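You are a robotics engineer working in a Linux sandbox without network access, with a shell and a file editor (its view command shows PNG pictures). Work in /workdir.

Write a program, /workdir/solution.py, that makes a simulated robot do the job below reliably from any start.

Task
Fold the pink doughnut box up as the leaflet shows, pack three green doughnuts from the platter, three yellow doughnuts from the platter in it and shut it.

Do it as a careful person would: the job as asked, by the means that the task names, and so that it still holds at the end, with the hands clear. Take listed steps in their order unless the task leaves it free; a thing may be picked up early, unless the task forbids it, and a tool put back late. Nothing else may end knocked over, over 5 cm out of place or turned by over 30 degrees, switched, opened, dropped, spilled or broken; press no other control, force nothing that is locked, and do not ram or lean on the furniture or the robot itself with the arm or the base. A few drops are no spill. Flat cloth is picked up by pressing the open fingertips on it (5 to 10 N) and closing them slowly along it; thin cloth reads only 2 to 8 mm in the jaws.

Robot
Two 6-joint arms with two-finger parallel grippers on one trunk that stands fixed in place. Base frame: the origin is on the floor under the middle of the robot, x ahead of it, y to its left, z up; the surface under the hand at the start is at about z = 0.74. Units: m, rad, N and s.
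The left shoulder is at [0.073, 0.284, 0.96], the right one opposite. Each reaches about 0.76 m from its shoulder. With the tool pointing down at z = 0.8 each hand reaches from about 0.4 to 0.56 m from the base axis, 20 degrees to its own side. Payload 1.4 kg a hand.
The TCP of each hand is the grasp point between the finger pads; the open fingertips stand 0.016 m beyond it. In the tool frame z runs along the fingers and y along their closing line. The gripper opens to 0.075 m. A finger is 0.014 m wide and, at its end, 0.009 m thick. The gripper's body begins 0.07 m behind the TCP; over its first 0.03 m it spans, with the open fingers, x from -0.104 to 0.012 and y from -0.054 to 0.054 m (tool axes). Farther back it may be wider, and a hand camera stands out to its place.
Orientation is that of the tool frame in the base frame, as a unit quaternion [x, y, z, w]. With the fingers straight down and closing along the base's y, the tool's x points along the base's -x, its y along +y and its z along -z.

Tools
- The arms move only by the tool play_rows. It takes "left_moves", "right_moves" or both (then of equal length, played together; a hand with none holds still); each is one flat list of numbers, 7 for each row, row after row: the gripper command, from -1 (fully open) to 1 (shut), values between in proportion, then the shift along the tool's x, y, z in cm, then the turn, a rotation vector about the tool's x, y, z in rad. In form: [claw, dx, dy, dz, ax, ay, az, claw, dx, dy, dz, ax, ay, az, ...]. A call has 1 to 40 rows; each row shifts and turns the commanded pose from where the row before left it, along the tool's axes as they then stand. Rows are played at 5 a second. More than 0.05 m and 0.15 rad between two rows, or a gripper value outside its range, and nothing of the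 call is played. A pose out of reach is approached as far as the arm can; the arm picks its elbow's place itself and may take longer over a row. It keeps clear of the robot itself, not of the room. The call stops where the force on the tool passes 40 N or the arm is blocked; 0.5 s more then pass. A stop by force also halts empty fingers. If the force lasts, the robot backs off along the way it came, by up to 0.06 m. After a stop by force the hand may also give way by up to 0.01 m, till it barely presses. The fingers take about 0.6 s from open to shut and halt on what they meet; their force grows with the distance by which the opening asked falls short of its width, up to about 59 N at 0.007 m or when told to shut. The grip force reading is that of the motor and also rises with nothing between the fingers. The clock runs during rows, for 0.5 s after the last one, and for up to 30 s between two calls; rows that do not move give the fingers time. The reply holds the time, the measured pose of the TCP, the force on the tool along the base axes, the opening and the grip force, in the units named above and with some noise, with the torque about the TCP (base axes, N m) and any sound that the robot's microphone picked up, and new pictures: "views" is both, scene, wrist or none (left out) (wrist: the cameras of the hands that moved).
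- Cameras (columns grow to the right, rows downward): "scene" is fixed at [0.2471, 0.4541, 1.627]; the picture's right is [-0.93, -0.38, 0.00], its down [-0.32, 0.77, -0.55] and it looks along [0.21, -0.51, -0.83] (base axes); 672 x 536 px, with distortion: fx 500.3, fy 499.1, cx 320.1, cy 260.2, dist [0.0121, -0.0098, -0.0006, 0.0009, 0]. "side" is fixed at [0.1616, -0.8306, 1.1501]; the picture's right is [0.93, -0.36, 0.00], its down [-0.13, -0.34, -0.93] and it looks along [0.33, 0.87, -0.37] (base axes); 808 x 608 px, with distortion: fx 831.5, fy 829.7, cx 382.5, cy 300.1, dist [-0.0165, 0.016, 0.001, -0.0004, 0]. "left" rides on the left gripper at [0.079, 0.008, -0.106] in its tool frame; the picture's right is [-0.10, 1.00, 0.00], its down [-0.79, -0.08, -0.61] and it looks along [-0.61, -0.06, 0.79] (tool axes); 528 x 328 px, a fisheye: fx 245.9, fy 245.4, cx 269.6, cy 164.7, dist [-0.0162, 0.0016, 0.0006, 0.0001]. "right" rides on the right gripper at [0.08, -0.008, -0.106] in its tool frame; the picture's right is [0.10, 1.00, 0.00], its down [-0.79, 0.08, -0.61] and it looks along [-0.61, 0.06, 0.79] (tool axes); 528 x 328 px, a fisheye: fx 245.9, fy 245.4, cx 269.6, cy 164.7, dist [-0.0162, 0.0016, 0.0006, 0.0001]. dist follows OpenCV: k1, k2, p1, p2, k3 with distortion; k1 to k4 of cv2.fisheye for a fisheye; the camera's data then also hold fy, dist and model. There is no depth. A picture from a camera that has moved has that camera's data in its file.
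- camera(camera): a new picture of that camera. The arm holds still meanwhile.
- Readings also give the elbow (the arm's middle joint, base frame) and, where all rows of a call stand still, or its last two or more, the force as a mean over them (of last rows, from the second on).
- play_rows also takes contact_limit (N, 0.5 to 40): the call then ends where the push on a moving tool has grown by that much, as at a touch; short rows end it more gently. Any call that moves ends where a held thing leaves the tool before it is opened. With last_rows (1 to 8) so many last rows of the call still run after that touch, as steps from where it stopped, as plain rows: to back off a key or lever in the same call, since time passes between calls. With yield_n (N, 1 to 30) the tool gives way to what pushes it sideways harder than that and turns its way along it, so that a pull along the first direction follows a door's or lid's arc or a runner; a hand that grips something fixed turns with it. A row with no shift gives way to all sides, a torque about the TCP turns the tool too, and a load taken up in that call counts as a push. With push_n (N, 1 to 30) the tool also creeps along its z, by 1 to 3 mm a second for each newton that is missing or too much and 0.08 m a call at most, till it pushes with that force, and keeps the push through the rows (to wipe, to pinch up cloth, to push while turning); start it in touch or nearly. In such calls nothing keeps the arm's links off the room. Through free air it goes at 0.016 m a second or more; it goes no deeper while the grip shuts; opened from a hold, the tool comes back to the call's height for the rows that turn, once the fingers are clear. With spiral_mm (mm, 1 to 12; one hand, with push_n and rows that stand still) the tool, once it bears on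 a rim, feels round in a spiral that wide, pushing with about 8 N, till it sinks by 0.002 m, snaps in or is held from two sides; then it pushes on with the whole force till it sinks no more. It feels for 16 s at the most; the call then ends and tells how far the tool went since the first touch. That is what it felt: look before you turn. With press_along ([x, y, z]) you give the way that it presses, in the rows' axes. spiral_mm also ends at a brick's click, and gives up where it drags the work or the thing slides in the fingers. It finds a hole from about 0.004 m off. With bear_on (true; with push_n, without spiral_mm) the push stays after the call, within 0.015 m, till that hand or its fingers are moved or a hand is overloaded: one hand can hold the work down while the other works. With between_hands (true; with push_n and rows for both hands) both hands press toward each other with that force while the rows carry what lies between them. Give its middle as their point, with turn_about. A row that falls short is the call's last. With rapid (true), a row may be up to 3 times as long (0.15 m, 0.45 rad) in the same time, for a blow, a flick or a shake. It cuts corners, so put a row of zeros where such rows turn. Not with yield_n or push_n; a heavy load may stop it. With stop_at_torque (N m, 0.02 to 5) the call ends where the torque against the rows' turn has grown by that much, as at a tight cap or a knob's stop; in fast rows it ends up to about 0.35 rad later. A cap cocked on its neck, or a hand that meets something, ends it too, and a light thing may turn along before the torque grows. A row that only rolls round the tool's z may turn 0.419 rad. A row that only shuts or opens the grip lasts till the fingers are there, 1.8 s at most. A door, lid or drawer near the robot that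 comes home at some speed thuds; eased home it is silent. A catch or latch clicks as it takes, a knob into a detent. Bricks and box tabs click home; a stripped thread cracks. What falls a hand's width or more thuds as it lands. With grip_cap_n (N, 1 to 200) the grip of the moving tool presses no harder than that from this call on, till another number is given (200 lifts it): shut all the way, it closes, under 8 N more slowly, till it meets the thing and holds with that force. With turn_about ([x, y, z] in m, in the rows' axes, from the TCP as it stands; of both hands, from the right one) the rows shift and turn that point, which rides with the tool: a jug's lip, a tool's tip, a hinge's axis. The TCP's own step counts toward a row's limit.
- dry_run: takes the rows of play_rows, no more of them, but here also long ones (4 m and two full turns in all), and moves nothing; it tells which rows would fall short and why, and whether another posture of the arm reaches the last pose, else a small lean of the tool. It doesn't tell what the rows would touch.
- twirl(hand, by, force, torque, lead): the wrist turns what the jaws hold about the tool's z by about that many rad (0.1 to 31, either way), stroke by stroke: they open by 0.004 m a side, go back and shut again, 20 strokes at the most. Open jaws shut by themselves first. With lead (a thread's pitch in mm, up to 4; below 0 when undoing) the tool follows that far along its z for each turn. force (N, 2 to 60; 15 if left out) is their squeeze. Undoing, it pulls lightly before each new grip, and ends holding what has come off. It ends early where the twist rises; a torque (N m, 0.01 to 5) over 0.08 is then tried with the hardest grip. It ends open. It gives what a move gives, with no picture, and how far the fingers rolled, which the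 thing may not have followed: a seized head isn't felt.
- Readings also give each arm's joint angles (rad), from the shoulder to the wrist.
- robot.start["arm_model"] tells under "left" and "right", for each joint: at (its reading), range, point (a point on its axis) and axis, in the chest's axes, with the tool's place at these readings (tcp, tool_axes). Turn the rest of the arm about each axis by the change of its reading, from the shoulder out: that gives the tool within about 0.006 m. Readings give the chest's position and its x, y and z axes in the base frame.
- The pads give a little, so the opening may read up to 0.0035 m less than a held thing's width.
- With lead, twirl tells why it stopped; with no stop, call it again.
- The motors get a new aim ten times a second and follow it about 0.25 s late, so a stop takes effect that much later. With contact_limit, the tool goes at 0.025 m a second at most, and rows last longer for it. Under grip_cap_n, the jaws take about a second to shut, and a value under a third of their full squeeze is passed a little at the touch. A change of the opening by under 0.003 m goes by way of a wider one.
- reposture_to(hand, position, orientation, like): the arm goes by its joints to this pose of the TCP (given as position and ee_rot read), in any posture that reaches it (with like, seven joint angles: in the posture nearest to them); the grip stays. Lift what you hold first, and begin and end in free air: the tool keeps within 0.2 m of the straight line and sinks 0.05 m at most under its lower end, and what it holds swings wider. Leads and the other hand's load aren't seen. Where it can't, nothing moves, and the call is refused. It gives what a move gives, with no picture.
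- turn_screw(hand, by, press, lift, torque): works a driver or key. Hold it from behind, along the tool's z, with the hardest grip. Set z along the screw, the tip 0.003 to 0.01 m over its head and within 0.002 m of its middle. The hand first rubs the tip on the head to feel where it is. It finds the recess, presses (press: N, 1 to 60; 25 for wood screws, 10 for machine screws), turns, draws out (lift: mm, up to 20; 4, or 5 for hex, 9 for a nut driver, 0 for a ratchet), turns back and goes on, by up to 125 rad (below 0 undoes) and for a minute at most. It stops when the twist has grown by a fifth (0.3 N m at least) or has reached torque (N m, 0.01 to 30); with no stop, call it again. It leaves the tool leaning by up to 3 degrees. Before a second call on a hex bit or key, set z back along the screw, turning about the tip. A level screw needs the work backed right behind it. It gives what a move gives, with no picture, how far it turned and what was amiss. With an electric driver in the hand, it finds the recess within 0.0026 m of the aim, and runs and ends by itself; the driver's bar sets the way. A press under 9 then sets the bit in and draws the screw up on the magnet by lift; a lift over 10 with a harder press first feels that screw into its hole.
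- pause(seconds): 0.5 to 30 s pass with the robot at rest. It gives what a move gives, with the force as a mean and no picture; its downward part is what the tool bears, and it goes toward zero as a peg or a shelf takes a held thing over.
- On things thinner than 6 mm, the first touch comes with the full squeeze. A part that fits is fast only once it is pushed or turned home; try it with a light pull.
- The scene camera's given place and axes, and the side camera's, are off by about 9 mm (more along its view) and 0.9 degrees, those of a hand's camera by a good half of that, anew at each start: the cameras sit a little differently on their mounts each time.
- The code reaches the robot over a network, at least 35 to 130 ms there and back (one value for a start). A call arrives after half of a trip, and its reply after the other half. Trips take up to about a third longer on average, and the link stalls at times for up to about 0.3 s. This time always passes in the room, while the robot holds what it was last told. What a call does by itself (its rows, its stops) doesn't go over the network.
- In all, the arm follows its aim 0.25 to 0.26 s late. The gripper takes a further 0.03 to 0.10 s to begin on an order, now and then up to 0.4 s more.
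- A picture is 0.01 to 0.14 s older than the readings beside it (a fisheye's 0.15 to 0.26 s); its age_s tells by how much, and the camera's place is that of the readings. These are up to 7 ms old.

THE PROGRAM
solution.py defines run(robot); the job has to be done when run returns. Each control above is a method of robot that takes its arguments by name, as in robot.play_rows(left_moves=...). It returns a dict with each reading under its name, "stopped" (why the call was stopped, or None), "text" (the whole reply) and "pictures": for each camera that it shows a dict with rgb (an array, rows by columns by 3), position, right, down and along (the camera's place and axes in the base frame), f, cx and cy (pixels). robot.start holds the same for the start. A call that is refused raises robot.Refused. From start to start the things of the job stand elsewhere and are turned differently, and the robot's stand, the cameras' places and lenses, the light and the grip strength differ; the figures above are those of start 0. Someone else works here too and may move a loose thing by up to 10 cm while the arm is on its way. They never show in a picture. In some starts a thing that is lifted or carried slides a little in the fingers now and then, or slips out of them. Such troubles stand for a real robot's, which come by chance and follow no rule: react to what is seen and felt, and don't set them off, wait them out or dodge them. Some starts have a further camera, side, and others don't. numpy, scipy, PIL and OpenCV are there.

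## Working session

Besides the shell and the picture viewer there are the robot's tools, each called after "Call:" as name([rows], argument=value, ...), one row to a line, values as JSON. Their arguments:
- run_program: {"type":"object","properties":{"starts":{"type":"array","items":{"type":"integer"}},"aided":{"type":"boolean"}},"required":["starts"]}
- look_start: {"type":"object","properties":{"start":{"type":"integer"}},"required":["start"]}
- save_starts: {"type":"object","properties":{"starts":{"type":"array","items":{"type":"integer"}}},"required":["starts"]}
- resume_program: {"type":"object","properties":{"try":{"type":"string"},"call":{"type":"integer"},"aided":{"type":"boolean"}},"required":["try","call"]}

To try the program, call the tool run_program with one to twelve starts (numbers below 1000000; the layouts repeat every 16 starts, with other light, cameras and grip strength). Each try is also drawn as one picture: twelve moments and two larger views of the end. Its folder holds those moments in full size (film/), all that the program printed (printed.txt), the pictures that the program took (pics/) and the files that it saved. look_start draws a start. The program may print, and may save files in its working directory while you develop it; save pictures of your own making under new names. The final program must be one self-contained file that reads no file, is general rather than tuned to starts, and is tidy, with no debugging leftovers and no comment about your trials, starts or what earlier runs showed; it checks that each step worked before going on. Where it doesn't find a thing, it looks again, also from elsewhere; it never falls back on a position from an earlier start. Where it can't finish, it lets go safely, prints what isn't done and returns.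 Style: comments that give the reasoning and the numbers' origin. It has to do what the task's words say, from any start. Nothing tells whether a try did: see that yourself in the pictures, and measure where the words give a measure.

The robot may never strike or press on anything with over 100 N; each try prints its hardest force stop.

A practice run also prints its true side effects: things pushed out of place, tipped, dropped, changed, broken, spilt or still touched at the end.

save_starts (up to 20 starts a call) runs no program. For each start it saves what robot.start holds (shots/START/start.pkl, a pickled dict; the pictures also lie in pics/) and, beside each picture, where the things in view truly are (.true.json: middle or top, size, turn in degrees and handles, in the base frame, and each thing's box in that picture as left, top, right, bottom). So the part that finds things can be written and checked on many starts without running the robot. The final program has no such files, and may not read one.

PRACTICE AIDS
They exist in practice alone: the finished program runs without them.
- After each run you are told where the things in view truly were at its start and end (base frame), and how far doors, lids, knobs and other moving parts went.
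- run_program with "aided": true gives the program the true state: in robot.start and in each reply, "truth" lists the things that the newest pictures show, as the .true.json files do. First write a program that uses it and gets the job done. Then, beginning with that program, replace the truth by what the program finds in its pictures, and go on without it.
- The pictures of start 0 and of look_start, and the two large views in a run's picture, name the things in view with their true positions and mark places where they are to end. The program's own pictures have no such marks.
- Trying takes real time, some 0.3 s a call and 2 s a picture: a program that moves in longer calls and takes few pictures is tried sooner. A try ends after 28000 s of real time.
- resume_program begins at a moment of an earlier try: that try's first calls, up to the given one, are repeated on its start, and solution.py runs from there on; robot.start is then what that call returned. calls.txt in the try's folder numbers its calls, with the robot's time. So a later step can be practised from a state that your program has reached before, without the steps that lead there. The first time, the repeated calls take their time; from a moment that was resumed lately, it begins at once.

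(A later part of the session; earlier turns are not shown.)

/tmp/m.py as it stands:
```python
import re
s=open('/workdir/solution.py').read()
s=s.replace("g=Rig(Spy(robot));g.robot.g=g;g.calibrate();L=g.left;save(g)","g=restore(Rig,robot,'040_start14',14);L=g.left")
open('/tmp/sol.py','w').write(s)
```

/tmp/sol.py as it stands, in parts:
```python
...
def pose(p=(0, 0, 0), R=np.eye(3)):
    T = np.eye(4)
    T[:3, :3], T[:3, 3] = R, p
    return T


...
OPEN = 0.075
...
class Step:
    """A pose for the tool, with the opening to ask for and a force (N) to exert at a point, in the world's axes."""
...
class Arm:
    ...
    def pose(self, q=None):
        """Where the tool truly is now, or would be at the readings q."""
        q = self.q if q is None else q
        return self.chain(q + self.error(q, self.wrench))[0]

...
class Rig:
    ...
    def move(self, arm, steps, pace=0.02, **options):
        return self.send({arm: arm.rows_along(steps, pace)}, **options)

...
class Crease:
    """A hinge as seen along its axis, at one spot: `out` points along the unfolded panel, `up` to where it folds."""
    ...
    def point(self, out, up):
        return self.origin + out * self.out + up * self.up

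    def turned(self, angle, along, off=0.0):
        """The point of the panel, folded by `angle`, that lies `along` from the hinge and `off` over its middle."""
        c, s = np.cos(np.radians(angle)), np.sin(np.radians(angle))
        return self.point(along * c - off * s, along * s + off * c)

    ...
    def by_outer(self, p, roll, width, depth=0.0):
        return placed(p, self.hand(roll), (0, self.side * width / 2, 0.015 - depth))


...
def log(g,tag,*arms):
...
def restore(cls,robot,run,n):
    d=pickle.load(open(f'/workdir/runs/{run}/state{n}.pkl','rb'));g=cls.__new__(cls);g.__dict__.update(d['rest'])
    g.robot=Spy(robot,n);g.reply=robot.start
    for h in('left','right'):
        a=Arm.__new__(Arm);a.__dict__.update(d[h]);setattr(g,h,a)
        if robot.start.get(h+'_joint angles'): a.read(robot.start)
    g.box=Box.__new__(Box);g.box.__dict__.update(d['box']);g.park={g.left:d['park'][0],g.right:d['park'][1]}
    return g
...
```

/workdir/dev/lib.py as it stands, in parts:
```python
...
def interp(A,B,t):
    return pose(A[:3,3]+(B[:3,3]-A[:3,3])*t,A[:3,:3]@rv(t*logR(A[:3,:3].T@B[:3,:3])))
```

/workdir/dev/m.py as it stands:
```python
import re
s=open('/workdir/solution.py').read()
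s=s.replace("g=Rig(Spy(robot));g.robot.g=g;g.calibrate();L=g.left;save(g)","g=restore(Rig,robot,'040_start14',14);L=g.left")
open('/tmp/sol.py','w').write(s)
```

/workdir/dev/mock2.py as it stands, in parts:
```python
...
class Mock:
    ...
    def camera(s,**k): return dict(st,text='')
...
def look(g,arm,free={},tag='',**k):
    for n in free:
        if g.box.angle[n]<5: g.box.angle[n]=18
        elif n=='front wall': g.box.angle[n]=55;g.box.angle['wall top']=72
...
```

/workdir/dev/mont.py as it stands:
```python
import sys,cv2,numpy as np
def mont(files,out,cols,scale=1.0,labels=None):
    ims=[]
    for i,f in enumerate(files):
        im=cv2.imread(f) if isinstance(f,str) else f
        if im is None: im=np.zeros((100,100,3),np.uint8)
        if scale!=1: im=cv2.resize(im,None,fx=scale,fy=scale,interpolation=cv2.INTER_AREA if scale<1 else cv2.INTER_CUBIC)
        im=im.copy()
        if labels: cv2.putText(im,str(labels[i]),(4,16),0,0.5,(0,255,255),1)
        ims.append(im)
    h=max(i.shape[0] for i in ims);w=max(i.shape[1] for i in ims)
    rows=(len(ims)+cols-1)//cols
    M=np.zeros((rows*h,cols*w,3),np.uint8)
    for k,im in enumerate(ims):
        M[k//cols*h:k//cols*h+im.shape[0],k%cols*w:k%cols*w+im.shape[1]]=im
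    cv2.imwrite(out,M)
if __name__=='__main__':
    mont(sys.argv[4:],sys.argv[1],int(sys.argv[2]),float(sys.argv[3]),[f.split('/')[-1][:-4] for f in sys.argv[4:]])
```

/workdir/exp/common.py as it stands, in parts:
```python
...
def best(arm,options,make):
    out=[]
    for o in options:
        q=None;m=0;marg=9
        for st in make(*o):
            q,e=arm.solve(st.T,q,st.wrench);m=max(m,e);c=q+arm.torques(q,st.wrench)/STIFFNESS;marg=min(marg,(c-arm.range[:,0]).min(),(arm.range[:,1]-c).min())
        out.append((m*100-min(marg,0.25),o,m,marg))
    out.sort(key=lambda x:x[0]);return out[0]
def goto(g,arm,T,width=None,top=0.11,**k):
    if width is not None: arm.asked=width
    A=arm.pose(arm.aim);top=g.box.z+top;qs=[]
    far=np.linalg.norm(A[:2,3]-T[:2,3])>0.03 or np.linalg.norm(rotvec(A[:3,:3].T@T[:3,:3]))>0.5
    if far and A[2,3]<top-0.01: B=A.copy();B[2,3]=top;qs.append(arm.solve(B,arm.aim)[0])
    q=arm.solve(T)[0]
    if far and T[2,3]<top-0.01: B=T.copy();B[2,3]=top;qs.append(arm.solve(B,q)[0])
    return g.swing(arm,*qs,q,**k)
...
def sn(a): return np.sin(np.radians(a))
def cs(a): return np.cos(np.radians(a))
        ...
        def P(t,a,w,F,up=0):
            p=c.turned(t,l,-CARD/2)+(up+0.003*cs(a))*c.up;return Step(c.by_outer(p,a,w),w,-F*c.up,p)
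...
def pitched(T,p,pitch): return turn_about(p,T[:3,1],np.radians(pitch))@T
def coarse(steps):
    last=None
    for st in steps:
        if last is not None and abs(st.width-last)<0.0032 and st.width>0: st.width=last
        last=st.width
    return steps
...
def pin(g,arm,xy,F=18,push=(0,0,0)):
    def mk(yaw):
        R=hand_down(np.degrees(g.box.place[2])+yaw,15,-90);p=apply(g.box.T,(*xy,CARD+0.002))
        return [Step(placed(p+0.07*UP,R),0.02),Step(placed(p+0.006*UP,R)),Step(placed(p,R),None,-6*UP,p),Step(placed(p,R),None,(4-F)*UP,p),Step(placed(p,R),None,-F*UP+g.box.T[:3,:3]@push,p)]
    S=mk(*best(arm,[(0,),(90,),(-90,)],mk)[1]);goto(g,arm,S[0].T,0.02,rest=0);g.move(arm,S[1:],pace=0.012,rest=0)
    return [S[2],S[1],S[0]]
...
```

Call:
run_program(starts=[14,28], aided=true)

```text
start 14: the program ran to its end; ended at 371 s after 114 calls; force stops 0; side effects: none; picture: runs/048_start14/film.png
truly, at the start (base frame, m): pink doughnut box middle [0.449, 0.243, 0.741], turned -5.0 degrees; green doughnut middle [0.445, -0.131, 0.755], turned -69.0 degrees; pink doughnut box inside top [0.449, 0.245, 0.743], turned -5.0 degrees; green doughnut middle [0.385, -0.039, 0.755], turned 78.0 degrees; green doughnut middle [0.537, -0.07, 0.755], turned 2.0 degrees; yellow doughnut middle [0.522, -0.147, 0.755], turned 73.0 degrees; yellow doughnut middle [0.369, -0.115, 0.755], turned 149.0 degrees; yellow doughnut middle [0.461, -0.055, 0.755], turned -140.0 degrees; pink doughnut box left front ear middle [0.307, 0.148, 0.741], turned to -0.0 degrees (shut 90.0, open 0.0); pink doughnut box left side middle [0.316, 0.255, 0.741], turned to 0.0 degrees (shut 90.0, open 0.0); pink doughnut box front wall middle [0.44, 0.138, 0.741],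 turned to -0.0 degrees (shut 90.0, open 0.0); pink doughnut box wall top middle [0.437, 0.11, 0.741], turned to -0.0 degrees (shut 90.0, open 0.0); pink doughnut box inner wall middle [0.435, 0.083, 0.741], turned to -0.0 degrees (shut 90.0, open 0.0); platter middle [0.453, -0.093, 0.746], turned -102.0 degrees; pink doughnut box left back ear middle [0.326, 0.361, 0.741], turned to 0.0 degrees (shut 90.0, open 0.0); pink doughnut box back wall middle [0.459, 0.349, 0.741], turned to -0.0 degrees (shut 90.0, open 0.0)
truly, at the end (base frame, m): pink doughnut box middle [0.371, 0.205, 0.742], turned 0.0 degrees; green doughnut middle [0.445, -0.131, 0.755], turned -69.0 degrees; pink doughnut box inside top [0.371, 0.207, 0.743], turned 0.0 degrees; green doughnut middle [0.385, -0.039, 0.755], turned 78.0 degrees; green doughnut middle [0.537, -0.07, 0.755], turned 2.0 degrees; yellow doughnut middle [0.522, -0.147, 0.755], turned 73.0 degrees; yellow doughnut middle [0.369, -0.115, 0.755], turned 149.0 degrees; yellow doughnut middle [0.461, -0.055, 0.755], turned -140.0 degrees; pink doughnut box inner wall middle [0.372, 0.115, 0.801], turned to 9.2 degrees (shut 90.0, open 0.0); pink doughnut box wall top middle [0.372, 0.095, 0.782], turned to 78.7 degrees (shut 90.0, open 0.0); pink doughnut box lid middle [0.37, 0.412, 0.741], turned to 0.0 degrees (shut 90.0, open 0.0); pink doughnut box front wall middle [0.372, 0.108, 0.761], turned to 50.6 degrees (shut 90.0, open 0.0); pink doughnut box left front ear middle [0.286, 0.12, 0.771], turned to 78.2 degrees (shut 90.0, open 0.0); pink doughnut box right front ear middle [0.455, 0.123, 0.769], turned to 81.6 degrees (shut 90.0, open 0.0); pink doughnut box lid flap middle [0.37, 0.509, 0.742], turned to 0.1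 degrees (shut 90.0, open 0.0); pink doughnut box back wall middle [0.371, 0.311, 0.742], turned to -0.1 degrees (shut 90.0, open 0.0)
truly, parts that move: pink doughnut box left front ear turns from 90 (shut) to 0 (open) degrees: -0 at the start, -0.6 to 117.1 on the way, 78.2 at the end; pink doughnut box left side turns from 90 (shut) to 0 (open) degrees: 0 at the start, 0 to 133 on the way, 74.8 at the end; pink doughnut box front wall turns from 90 (shut) to 0 (open) degrees: -0 at the start, -0.2 to 95.4 on the way, 50.6 at the end; pink doughnut box wall top turns from 90 (shut) to 0 (open) degrees: -0 at the start, -0 to 139.1 on the way, 78.7 at the end; pink doughnut box inner wall turns from 90 (shut) to 0 (open) degrees: -0 at the start, -0.1 to 13.3 on the way, 9.2 at the end; pink doughnut box left back ear turns from 90 (shut) to 0 (open) degrees: 0 at the start, -0.6 to 0.2 on the way, -0.6 at the end; pink doughnut box back wall turns from 90 (shut) to 0 (open) degrees: -0 at the start, -0.9 to 0.1 on the way, -0.1 at the end; pink doughnut box left lid wing turns from 90 (shut) to 0 (open) degrees: 0 at the start, 0 to 0.2 on the way, 0.2 at the end
saved 14 
  look 1.00 [22,-10] -7 
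pinch fs -1 m0.5 e-1 [w69 g12 F18] [w30 g0 F8]  => 18.0
fold fs -1 m0.3 18>150 [w2 g51 F2]  => 83.8
carry [-1,2,-7] 
twist ffe 1 l79 m0.1 e[1,0,4] [w2 g52 F10] top119.7 y-2  => 63.4 moved [0,5,-35]
carry [-3,-3,-7] 
pinch ns 1 m0.4 e6 [w62 g13 F20] [w40 g14 F12]  => 17.6
fold ns 1 m0.1 18>134 [w2 g25 F5]  => 78.4
  TXT 50 stopped in row 28 (left hand): the held thing left the tool; the commanded pose is now the measured one
50 flat m0.42 l[-91,-2,29] e[0,0,0] r[0,0,0] F[0,0,0] R2 w23.9 g1 box[0,7,1]y1t0 ns=108 ffe=63
flatten False => 79.1
  look 0.09 [2,13] -2 nfe=46+-10(46.1)
  OFF TRUTH [21,-41,-405]
twist nfe 1 l83 m0.7 e[5,0,21] [w4 g51 F2] top84.3 y37  => 46.1 moved [-21,41,405]
  TXT 62 stopped in row 5 (left hand): the held thing left the tool; the commanded pose is now the measured one
pinch iw -1 m0.6 e4 [w62 g7 F16] [w47 g0 F0] STOP => 1.4000000000000001
pinch iw -1 m0.5 e-1 [w64 g9 F19] [w0 g22 F5]  => 1.9
pinch iw -1 m0.6 e-1 [w62 g9 F19] [w22 g0 F5]  => 10.0
82 lever True l[-41,-157,100] e[2,1,-9] r[1,-1,-1] F[1,-1,-7] R2 w74.7 g0 box[-3,10,2]y0t0 nfe=46 wt=32 ffe=54 ns=79 fs=84
87 lever True l[-39,-139,101] e[2,-1,-8] r[1,-1,-1] F[0,-1,-7] R2 w74.7 g0 box[-4,8,2]y0t0 iw=3 wt=78 ffe=67
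pinch fw -1 m0.7 e-2 [w62 g9 F17] [w41 g15 F12]  => 21.2
98 top13 l[-36,-85,25] e[4,-7,0] r[-3,-1,-1] F[1,-2,15] R18 w25.5 g9 box[0,8,1]y1t0 fw=95 wt=58 nfe=117 ns=75 ffe=117 fs=75
99 lever True l[-39,-97,102] e[3,0,-7] r[1,-1,-1] F[1,-1,-7] R2 w75.0 g0 box[-1,10,2]y1t0 wt=64 nfe=75 fw=50 ffe=76
carry [5,7,-10] 
saved 101 
tuck (-1, -10) 0.003 0.18
  look 0.64 [-10,2] 1 
  OFF TRUTH [-11,-1,10]
105 pre r[0,-91,53] e[0,0,-1] r[0,0,0] F[0,-2,2] R3 w75.0 g0 box[-5,5,2]y0t0 fw=47 ffe=80
106 rise r[-4,-65,53] e[-4,3,-1] r[0,1,1] F[0,-7,1] R8 w44.5 g1 box[-5,5,1]y0t0 wt=61 fw=92 ffe=105 nfe=114
107 over r[-2,-60,53] e[-2,3,7] r[1,0,1] F[0,-5,10] R11 w43.7 g0 box[-5,5,1]y0t0 wt=72 iw=10 ffe=109
108 over r[0,-60,48] e[4,7,11] r[2,-1,0] F[1,0,14] R12 w43.7 g0 box[-5,5,1]y0t0 wt=87 iw=13 nfe=108 ffe=102
109 down r[2,-60,47] e[3,7,22] r[2,-1,0] F[0,0,14] R16 w39.1 g11 box[-5,5,1]y0t0 ffe=95
110 down r[1,-71,51] e[1,4,37] r[2,0,0] F[-2,-3,13] R13 w16.8 g13 box[-5,5,1]y0t0 ffe=90 nfe=104
111 shut r[3,-73,54] e[3,6,38] r[3,-1,0] F[-1,-1,13] R14 w0.0 g40 box[-5,5,1]y0t0 wt=93 iw=9 fw=90 nfe=92
112 end r[-15,-78,92] e[-1,0,-2] r[0,0,0] F[1,1,0] R2 w25.8 g0 box[-5,5,2]y0t0 wt=79 fw=51 nfe=78
  TXT 114 taken
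saved 114

start 28: the program ran to its end; ended at 114 s after 30 calls; force stops 0; side effects: none; picture: runs/048_start28/film.png
truly, at the start (base frame, m): pink doughnut box middle [0.399, 0.234, 0.741], turned -7.0 degrees; green doughnut middle [0.421, -0.054, 0.755], turned 114.0 degrees; pink doughnut box inside top [0.399, 0.236, 0.743], turned -7.0 degrees; green doughnut middle [0.448, -0.207, 0.755], turned -170.0 degrees; green doughnut middle [0.511, -0.117, 0.755], turned 43.0 degrees; yellow doughnut middle [0.525, -0.193, 0.755], turned -99.0 degrees; yellow doughnut middle [0.435, -0.13, 0.755], turned -28.0 degrees; yellow doughnut middle [0.498, -0.04, 0.755], turned -175.0 degrees; purple t-shirt middle [0.375, -0.473, 0.77]; pink doughnut box left front ear middle [0.254, 0.143, 0.741], turned to -0.0 degrees (shut 90.0, open 0.0); washing basket middle [0.37, -0.465, 0.762], turned -90.0 degrees; pink doughnut box front wall middle [0.386, 0.129, 0.741], turned to -0.0 degrees (shut 90.0, open 0.0); pink doughnut box wall top middle [0.383, 0.101, 0.741], turned to -0.0 degrees (shut 90.0, open 0.0); pink doughnut box inner wall middle [0.38, 0.074, 0.741], turned to -0.0 degrees (shut 90.0, open 0.0); pink doughnut box left side middle [0.266, 0.25, 0.741], turned to 0.0 degrees (shut 90.0, open 0.0); pink doughnut box right front ear middle [0.519, 0.112, 0.741], turned to -0.0 degrees (shut 90.0, open 0.0)
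truly, at the end (base frame, m): pink doughnut box middle [0.386, 0.255, 0.742], turned -8.0 degrees; green doughnut middle [0.421, -0.054, 0.755], turned 114.0 degrees; pink doughnut box inside top [0.386, 0.257, 0.743], turned -8.0 degrees; green doughnut middle [0.448, -0.207, 0.755], turned -170.0 degrees; green doughnut middle [0.511, -0.117, 0.755], turned 43.0 degrees; yellow doughnut middle [0.525, -0.193, 0.755], turned -99.0 degrees; yellow doughnut middle [0.435, -0.13, 0.755], turned -28.0 degrees; yellow doughnut middle [0.498, -0.04, 0.755], turned -175.0 degrees; pink doughnut box right side middle [0.518, 0.236, 0.746], turned to 10.1 degrees (shut 90.0, open 0.0); pink doughnut box right back ear middle [0.533, 0.34, 0.746], turned to 0.1 degrees (shut 90.0, open 0.0); pink doughnut box right front ear middle [0.502, 0.129, 0.746], turned to -0.0 degrees (shut 90.0, open 0.0); pink doughnut box back wall middle [0.401, 0.36, 0.742], turned to -0.0 degrees (shut 90.0, open 0.0); box leaflet middle [0.703, 0.193, 0.873], turned -87.0 degrees; pink doughnut box right lid wing middle [0.539, 0.445, 0.742], turned to 0.0 degrees (shut 90.0, open 0.0); pink doughnut box front wall middle [0.37, 0.15, 0.742], turned to 0.2 degrees (shut 90.0, open 0.0); pink doughnut box lid middle [0.416, 0.46, 0.741], turned to 0.0 degrees (shut 90.0, open 0.0)
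truly, parts that move: pink doughnut box left front ear turns from 90 (shut) to 0 (open) degrees: -0 at the start, -0 to -0 on the way, 0 at the end; pink doughnut box front wall turns from 90 (shut) to 0 (open) degrees: -0 at the start, -0 to 0.2 on the way, 0.2 at the end; pink doughnut box wall top turns from 90 (shut) to 0 (open) degrees: -0 at the start, -0 to -0 on the way, 0 at the end; pink doughnut box inner wall turns from 90 (shut) to 0 (open) degrees: -0 at the start, -0 to -0 on the way, 0 at the end; pink doughnut box left side turns from 90 (shut) to 0 (open) degrees: 0 at the start, 0 to 0.1 on the way, 0.1 at the end; pink doughnut box right front ear turns from 90 (shut) to 0 (open) degrees: -0 at the start, -0 to -0 on the way, -0 at the end; pink doughnut box left back ear turns from 90 (shut) to 0 (open) degrees: 0 at the start, 0 to 0.2 on the way, 0.2 at the end; pink doughnut box back wall turns from 90 (shut) to 0 (open) degrees: -0 at the start, -0 to 0.1 on the way, -0 at the end
saved 14 
  look 0.99 [21,-27] -1 
pinch fs -1 m0.6 e-3 [w71 g7 F18] [w15 g0 F8]  => 12.9
fold fs 1 m0.2 13>150 [w0 g41 F2]  => 10.1
carry [19,-28,-117] 
FAILED twist far front ear out of reach 0.1861963915000571
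```

View /workdir/runs/048_start14/film.png

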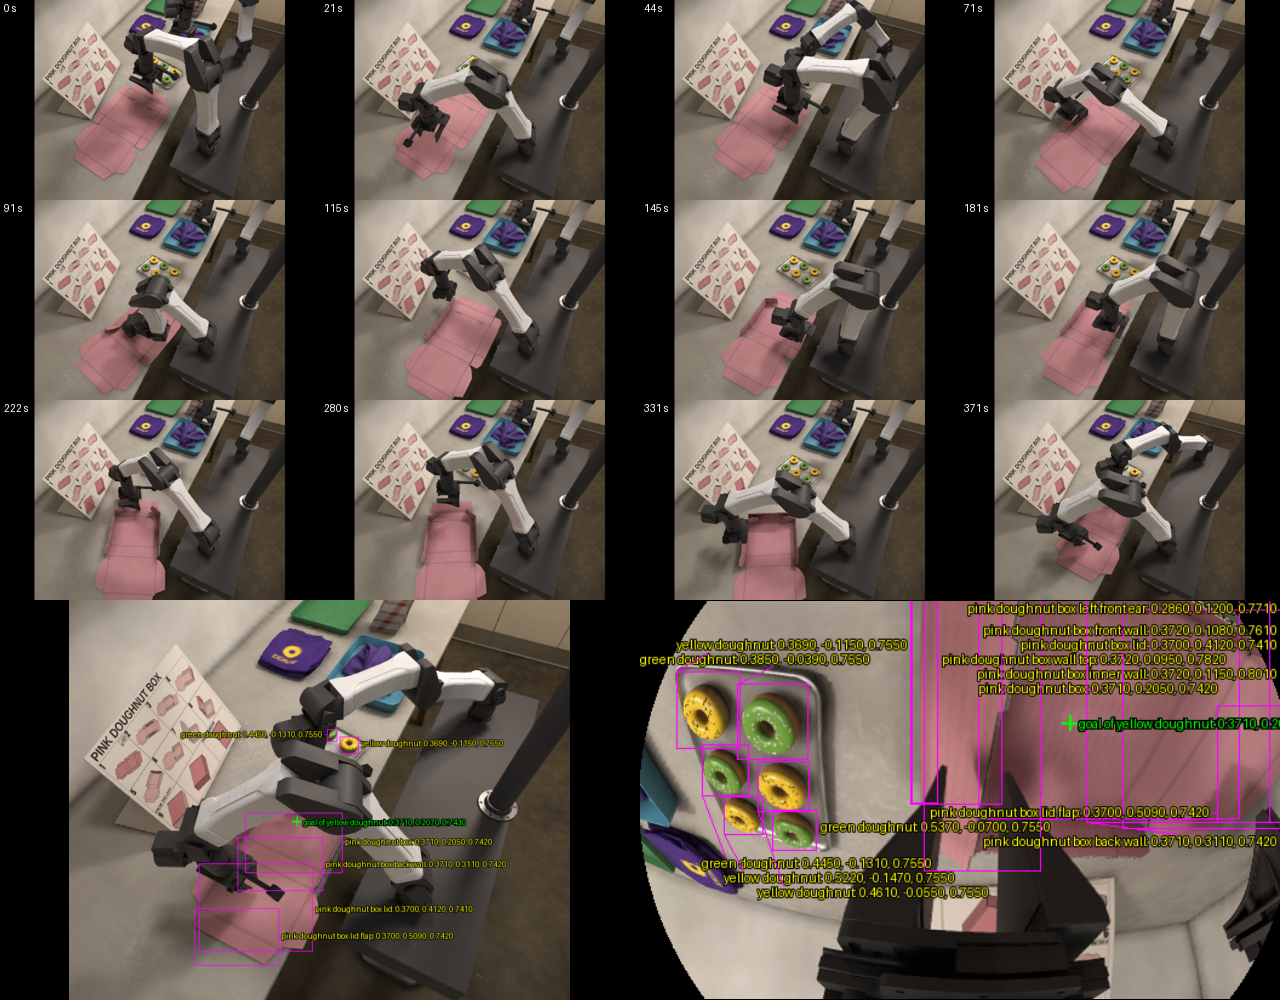

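```bash
cd /workdir && ls runs/048_start14/pics | tail -30; cat dev/z.py; ls runs/048_start14/film
```

```text
118_left.json
118_left.png
124_left.json
124_left.png
129_left.json
129_left.png
130_left.json
130_left.png
133_left.json
133_left.png
136_right.json
136_right.png
138_right.json
138_right.png
139_right.json
139_right.png
140_right.json
140_right.png
141_right.json
141_right.png
142_right.json
142_right.png
143_right.json
143_right.png
144_right.json
144_right.png
145_right.json
145_right.png
148_right.json
148_right.png
import sys,glob,cv2,numpy as np
from mont import mont
# z.py run cam cols scale [x0 y0 x1 y1] [first:last:step]
run,cam,cols,sc=sys.argv[1],sys.argv[2],int(sys.argv[3]),float(sys.argv[4])
a=sys.argv[5:];sl=slice(None)
if a and ':' in a[-1]: sl=slice(*[int(x) if x else None for x in a.pop().split(':')])
fs=[f for f in sorted(glob.glob(f'/workdir/runs/{run}/pics/*_{cam}.png')) if '/000_' not in f][sl]
ims=[cv2.imread(f) for f in fs]
if a: x0,y0,x1,y1=map(int,a);ims=[i[y0:y1,x0:x1] for i in ims]
mont(ims,'/workdir/view/a.png',cols,sc,[f.split('/')[-1][:3] for f in fs])
00_0s.png
01_21s.png
02_44s.png
03_71s.png
04_91s.png
05_115s.png
06_145s.png
07_181s.png
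08_222s.png
09_280s.png
10_331s.png
11_371s.png
```

```bash
cd /workdir/dev && python3 z.py 048_start14 right 3 1.0 -10:-1
```

```text
(no output)
```

View /workdir/view/a.png

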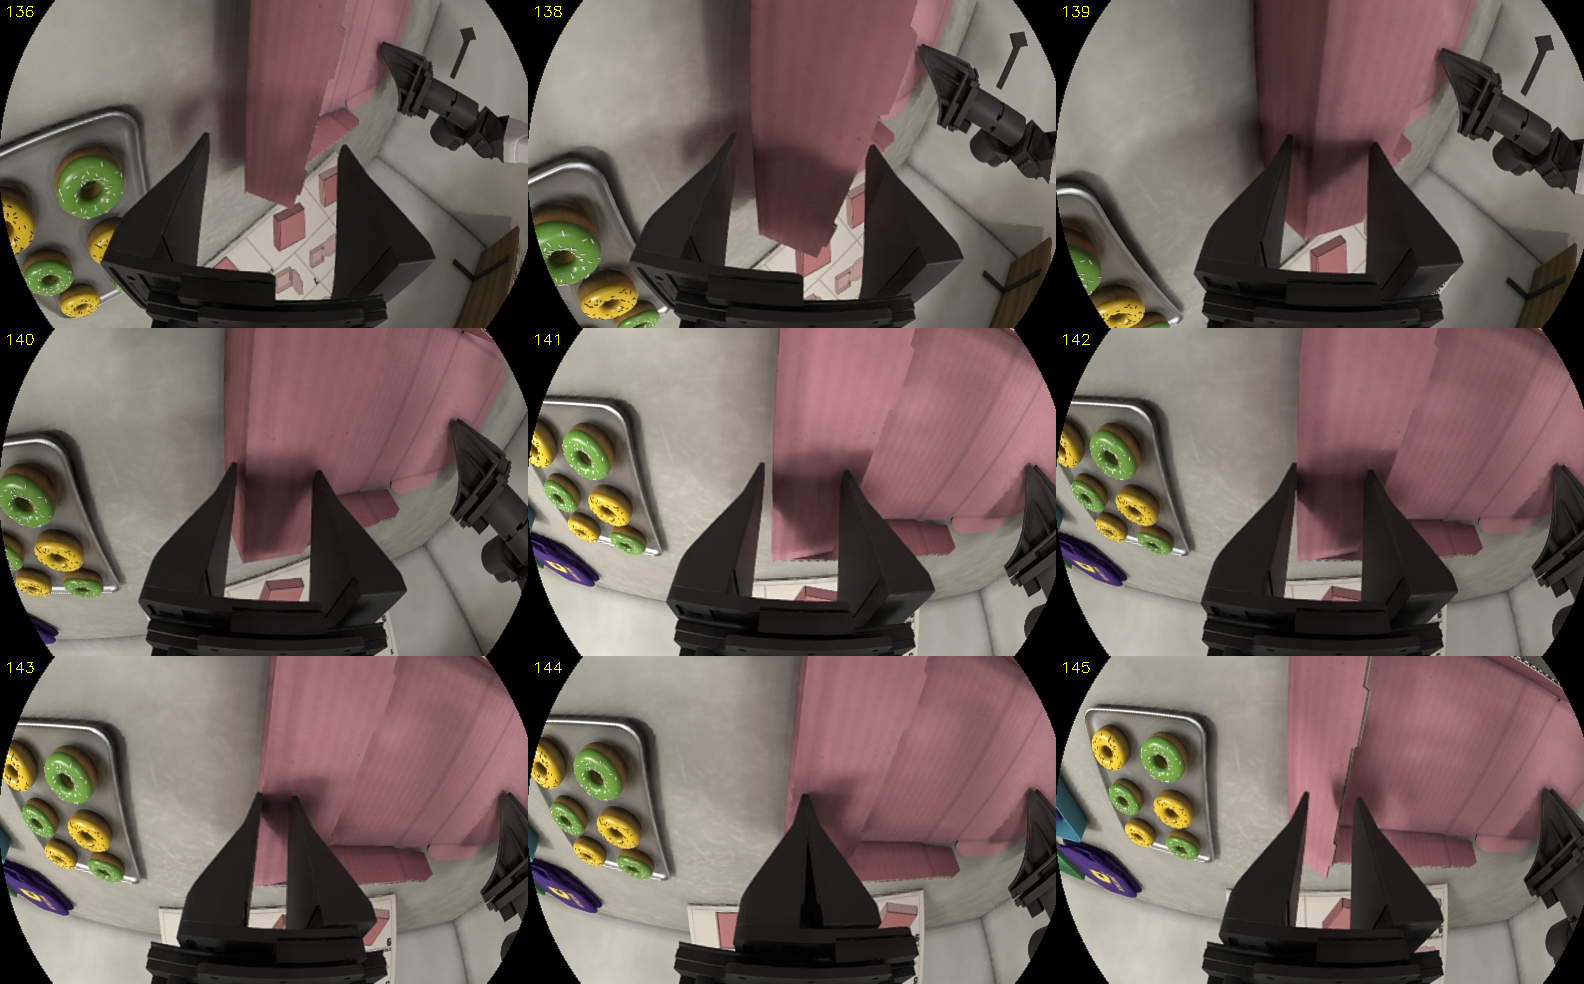

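```bash
cd /workdir
cat > exp/e8.py <<'E'
def ridge_steps(c,f0,i0,pitch=0,H=6,V=13,H2=3.5,h=0.015,s=0.035,fw=88):
    def S(p,a,w,ask,H=0,V=0,back=0,at=None):
        T=pitched(c.by_outer(p,a,w),p,pitch)@pose((0,0,-back));return Step(T,ask,-H*c.out-V*c.up,p if at is None else at)
    def chord(i):
        o,z=0.0015+0.007+s*cs(i)+0.0015*sn(i),0.049-s*sn(i)+0.0015*cs(i)-h
        return -np.degrees(np.arctan2(z,o)),np.hypot(o,z)
    p0=c.turned(f0,0.035,-0.008);ridge=c.turned(fw,0.05)-0.003*c.out
    pre=[S(p0,-50,OPEN,OPEN,back=0.06),S(p0,-50,OPEN,OPEN)]
    rise=[S(c.turned(f,np.interp(f,(f0,fw),(0.035,0.022)),-0.0015),-50,OPEN,OPEN,H*(f-f0)/(fw-f0),4*(f-f0)/(fw-f0)) for f in np.linspace(f0,fw,8)]
    p=c.turned(fw,h,-0.0015);down=[]
    for i in np.r_[i0,np.arange(-10,90,7),90]:
        a,w=chord(i);down.append(S(p,a+90-fw,w,w-0.002,np.interp(i,(0,60),(H2,2)),V*np.interp(i,(i0,0,50,90),(0.4,1,1,0.5)),at=ridge))
    p=c.point(0.0015,h);shut=[S(p,0,0.01,0,1,6)]
    return pre,rise,coarse(down),shut,[S(p,0,0.01,0,0,0),S(p+0.008*c.out,0,0.026,0.026),S(p+0.008*c.out,0,0.026,0.026,back=0.08)]
def full(g,tag,*arms):
    keep=g.reply;t=list(keep.get('truth',[]))
    for cam in ('left','right'):
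        if cam not in (keep.get('pictures') or {}): t+=g.robot.camera(camera=cam).get('truth',[])
    g.reply=dict(keep,truth=t);log(g,tag,*arms);g.reply=keep
def tuck2(g,arm,along=0.0,**k):
    f0=g.box.angle['front wall'];i0=-25
    sc,o,m,marg=best(arm,[(sd,p) for sd in(1,-1) for p in(0,10,-10)],lambda sd,p:(lambda P:[P[0][-1],P[1][-1],P[2][0],P[3][-1]])(ridge_steps(Crease(g.box,'front wall',along,sd),f0,i0,p,**k)))
    print('tuck',o,f'{m:.3f} {marg:.2f}')
    mk=lambda:ridge_steps(Crease(g.box,'front wall',along,o[0]),f0,i0,o[1],**k)
    free=pin(g,g.left,(0,0.2),push=(0,-3,0))
    goto(g,arm,mk()[0][0].T,OPEN,top=0.14,rest=2,picture=True);look(g,arm)
    pre,rise,down,shut,off=mk()
    for tag,S in(('rise',pre+rise),('d0',down[:3]),('d1',down[3:6]),('d2',down[6:9]),('d3',down[9:12]),('d4',down[12:]),('shut',shut)):
        ok=g.move(arm,S,pace=0.012,rest=2 if tag!='shut' else 5,picture=True);full(g,tag,arm)
    g.move(arm,off,rest=2,picture=True);full(g,'end',arm);g.move(g.left,free)
def run(robot):
    g=restore(Rig,robot,'048_start14',101);g.robot.g=g;g.last={}
    g.reply=g.robot.camera(camera='left')|{};g.reply=dict(robot.start,**g.reply);look(g,g.left);log(g,'begin')
    tuck2(g,g.right)
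E
./build.sh exp/e8.py; cat build.sh; cat dev/mock2.py; sed -n 95,105p runs/048_start14/calls.txt | cut -c1-150
```

```text
#!/bin/bash
# build.sh exp.py -> solution.py with debug helpers ; build.sh -> final
cd /workdir
if [ -n "$1" ]; then cat src/[a-y]_*.py dev/dbg.py exp/common.py $1 > solution.py; else cat src/[a-z]_*.py > solution.py; fi
python3 -m py_compile solution.py
"""offline run against a stand-in robot: catches python errors and prints plans"""
import sys,os,runpy,pickle,numpy as np
S=(os.system('python3 /workdir/dev/m.py'),runpy.run_path('/tmp/sol.py'))[1];G=S['run'].__globals__
st=pickle.load(open(f'/workdir/shots/{sys.argv[1]}/start.pkl','rb'))
class Mock:
    class Refused(Exception): pass
    def __init__(s): s.start={k:v for k,v in st.items() if 'joint' not in k};s.r=dict(st,text='')
    def play_rows(s,**k):
        for h in('left','right'):
            for r in np.reshape(k.get(h+'_moves',[]),(-1,7)):
                if np.linalg.norm(r[1:4])>5 or np.linalg.norm(r[4:])>0.15 or abs(r[0])>1: print('MOCK bad row',r)
        return dict(s.r)
    def camera(s,**k): return dict(st,text='')
def read(self,reply): self.q=self.aim.copy();self.width=max(self.asked,0.003);self.squeeze=0
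G['Arm'].read=read
def look(g,arm,free={},tag='',**k):
    for n in free:
        if g.box.angle[n]<5: g.box.angle[n]=18
        elif n=='front wall': g.box.angle[n]=55;g.box.angle['wall top']=72
lv=G['lever']
def lever(g,arm,name,top,**k):
    lv(g,arm,name,top,**k);g.box.angle['wall top' if name=='inner wall' else name]=0.63*(top-14.5);g.box.angle['inner wall']=0
G['lever']=lever;G['look']=look;G['log']=lambda *a:None
os.makedirs('/tmp/mock_start0',exist_ok=True);os.chdir('/tmp/mock_start0')
S['run'](Mock())
95 312.4 s play_rows
96 315.7 s play_rows
97 316.5 s play_rows
98 323.0 s play_rows
99 326.7 s play_rows
100 330.6 s play_rows
101 339.9 s play_rows
102 344.7 s play_rows
103 347.8 s play_rows
104 351.6 s play_rows
105 353.9 s play_rows
```

Call:
resume_program(try="048_start14", call=101, aided=true)

```text
start 14: the program ran to its end; ended at 374 s after 21 calls; force stops 1, the hardest at 41 N; side effects: none; picture: runs/049_start14/film.png
truly, at the start (base frame, m): pink doughnut box middle [0.449, 0.243, 0.741], turned -5.0 degrees; green doughnut middle [0.445, -0.131, 0.755], turned -69.0 degrees; pink doughnut box inside top [0.449, 0.245, 0.743], turned -5.0 degrees; green doughnut middle [0.385, -0.039, 0.755], turned 78.0 degrees; green doughnut middle [0.537, -0.07, 0.755], turned 2.0 degrees; yellow doughnut middle [0.522, -0.147, 0.755], turned 73.0 degrees; yellow doughnut middle [0.369, -0.115, 0.755], turned 149.0 degrees; yellow doughnut middle [0.461, -0.055, 0.755], turned -140.0 degrees; pink doughnut box left front ear middle [0.307, 0.148, 0.741], turned to -0.0 degrees (shut 90.0, open 0.0); pink doughnut box left side middle [0.316, 0.255, 0.741], turned to 0.0 degrees (shut 90.0, open 0.0); pink doughnut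 box front wall middle [0.44, 0.138, 0.741], turned to -0.0 degrees (shut 90.0, open 0.0); pink doughnut box wall top middle [0.437, 0.11, 0.741], turned to -0.0 degrees (shut 90.0, open 0.0); pink doughnut box inner wall middle [0.435, 0.083, 0.741], turned to -0.0 degrees (shut 90.0, open 0.0); platter middle [0.453, -0.093, 0.746], turned -102.0 degrees; pink doughnut box left back ear middle [0.326, 0.361, 0.741], turned to 0.0 degrees (shut 90.0, open 0.0); pink doughnut box back wall middle [0.459, 0.349, 0.741], turned to -0.0 degrees (shut 90.0, open 0.0)
truly, at the end (base frame, m): pink doughnut box middle [0.366, 0.164, 0.743], turned 0.0 degrees; green doughnut middle [0.446, -0.135, 0.755], turned -67.0 degrees; pink doughnut box inside top [0.366, 0.166, 0.745], turned 0.0 degrees; green doughnut middle [0.384, -0.046, 0.755], turned 76.0 degrees; green doughnut middle [0.536, -0.072, 0.755], turned 4.0 degrees; yellow doughnut middle [0.522, -0.149, 0.755], turned 75.0 degrees; yellow doughnut middle [0.369, -0.121, 0.755], turned 151.0 degrees; yellow doughnut middle [0.46, -0.058, 0.755], turned -138.0 degrees; pink doughnut box lid flap middle [0.366, 0.468, 0.742], turned to 0.3 degrees (shut 90.0, open 0.0); pink doughnut box lid middle [0.366, 0.371, 0.741], turned to 0.4 degrees (shut 90.0, open 0.0); pink doughnut box front wall middle [0.366, 0.058, 0.747], turned to 2.7 degrees (shut 90.0, open 0.0); pink doughnut box wall top middle [0.366, 0.03, 0.749], turned to 7.2 degrees (shut 90.0, open 0.0); pink doughnut box right front ear middle [0.452, 0.075, 0.773], turned to 66.9 degrees (shut 90.0, open 0.0); pink doughnut box left front ear middle [0.272, 0.066, 0.774], turned to 45.4 degrees (shut 90.0, open 0.0); pink doughnut box inner wall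 middle [0.366, 0.003, 0.755], turned to 1.2 degrees (shut 90.0, open 0.0); pink doughnut box left lid wing middle [0.243, 0.374, 0.742], turned to 0.5 degrees (shut 90.0, open 0.0)
truly, parts that move: pink doughnut box left front ear turns from 90 (shut) to 0 (open) degrees: -0 at the start, -0.7 to 83.7 on the way, 45.4 at the end; pink doughnut box left side turns from 90 (shut) to 0 (open) degrees: 0 at the start, 0 to 132.9 on the way, 78.6 at the end; pink doughnut box front wall turns from 90 (shut) to 0 (open) degrees: -0 at the start, -0.2 to 7.8 on the way, 2.7 at the end; pink doughnut box wall top turns from 90 (shut) to 0 (open) degrees: -0 at the start, -0 to 7.2 on the way, 7.2 at the end; pink doughnut box inner wall turns from 90 (shut) to 0 (open) degrees: -0 at the start, -1 to 1.9 on the way, 1.2 at the end; pink doughnut box left back ear turns from 90 (shut) to 0 (open) degrees: 0 at the start, -0.7 to 0.2 on the way, -0.6 at the end; pink doughnut box back wall turns from 90 (shut) to 0 (open) degrees: -0 at the start, -2.4 to 1.3 on the way, 1.3 at the end; pink doughnut box left lid wing turns from 90 (shut) to 0 (open) degrees: 0 at the start, 0 to 0.5 on the way, 0.5 at the end
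  TXT 102 taken
  look 0.77 [-9,-38] -0 
102 begin box[-5,9,5]y0t2 fs=84 ffe=54 ns=79
tuck (-1, 0) 0.000 0.40
  look 0.54 [3,7] 4 
  OFF TRUTH [-1,6,53]
  TXT 107 taken
107 rise r[-1,-47,51] e[-1,13,-1] r[1,-2,1] F[0,-2,1] R2 w75.0 g0 box[-4,5,5]y0t2 wt=5 ffe=57 nfe=45
  TXT 109 taken
109 d0 r[-2,-54,29] e[-2,8,-5] r[0,-1,1] F[0,0,9] R9 w57.4 g0 box[-4,4,1]y0t0 fw=7
  TXT 111 taken
111 d1 r[-3,-54,21] e[-3,9,-7] r[1,-1,1] F[0,0,10] R9 w46.9 g0 box[-4,4,1]y0t0 ffe=63
  TXT 113 taken
113 d2 r[-2,-56,14] e[-2,9,-9] r[1,0,0] F[0,0,10] R10 w36.7 g0 box[-4,4,1]y0t0 ffe=73
  TXT 115 taken
115 d3 r[-1,-59,9] e[-1,11,-9] r[2,0,0] F[0,0,9] R9 w26.0 g0 box[-4,4,1]y0t0 ffe=85
  TXT 117 taken
117 d4 r[-3,-67,7] e[4,20,-9] r[4,-1,0] F[0,1,3] R3 w9.3 g0 box[-4,4,2]y0t0 ffe=67
  TXT 119 taken
119 shut r[0,-65,6] e[0,14,-10] r[2,-1,0] F[-1,1,0] R5 w0.0 g35 box[-4,4,2]y0t0
  TXT 121 taken
121 end r[-1,-78,96] e[-1,1,0] r[0,1,0] F[-1,0,1] R2 w26.0 g0 box[-4,4,3]y0t1 fw=3
```

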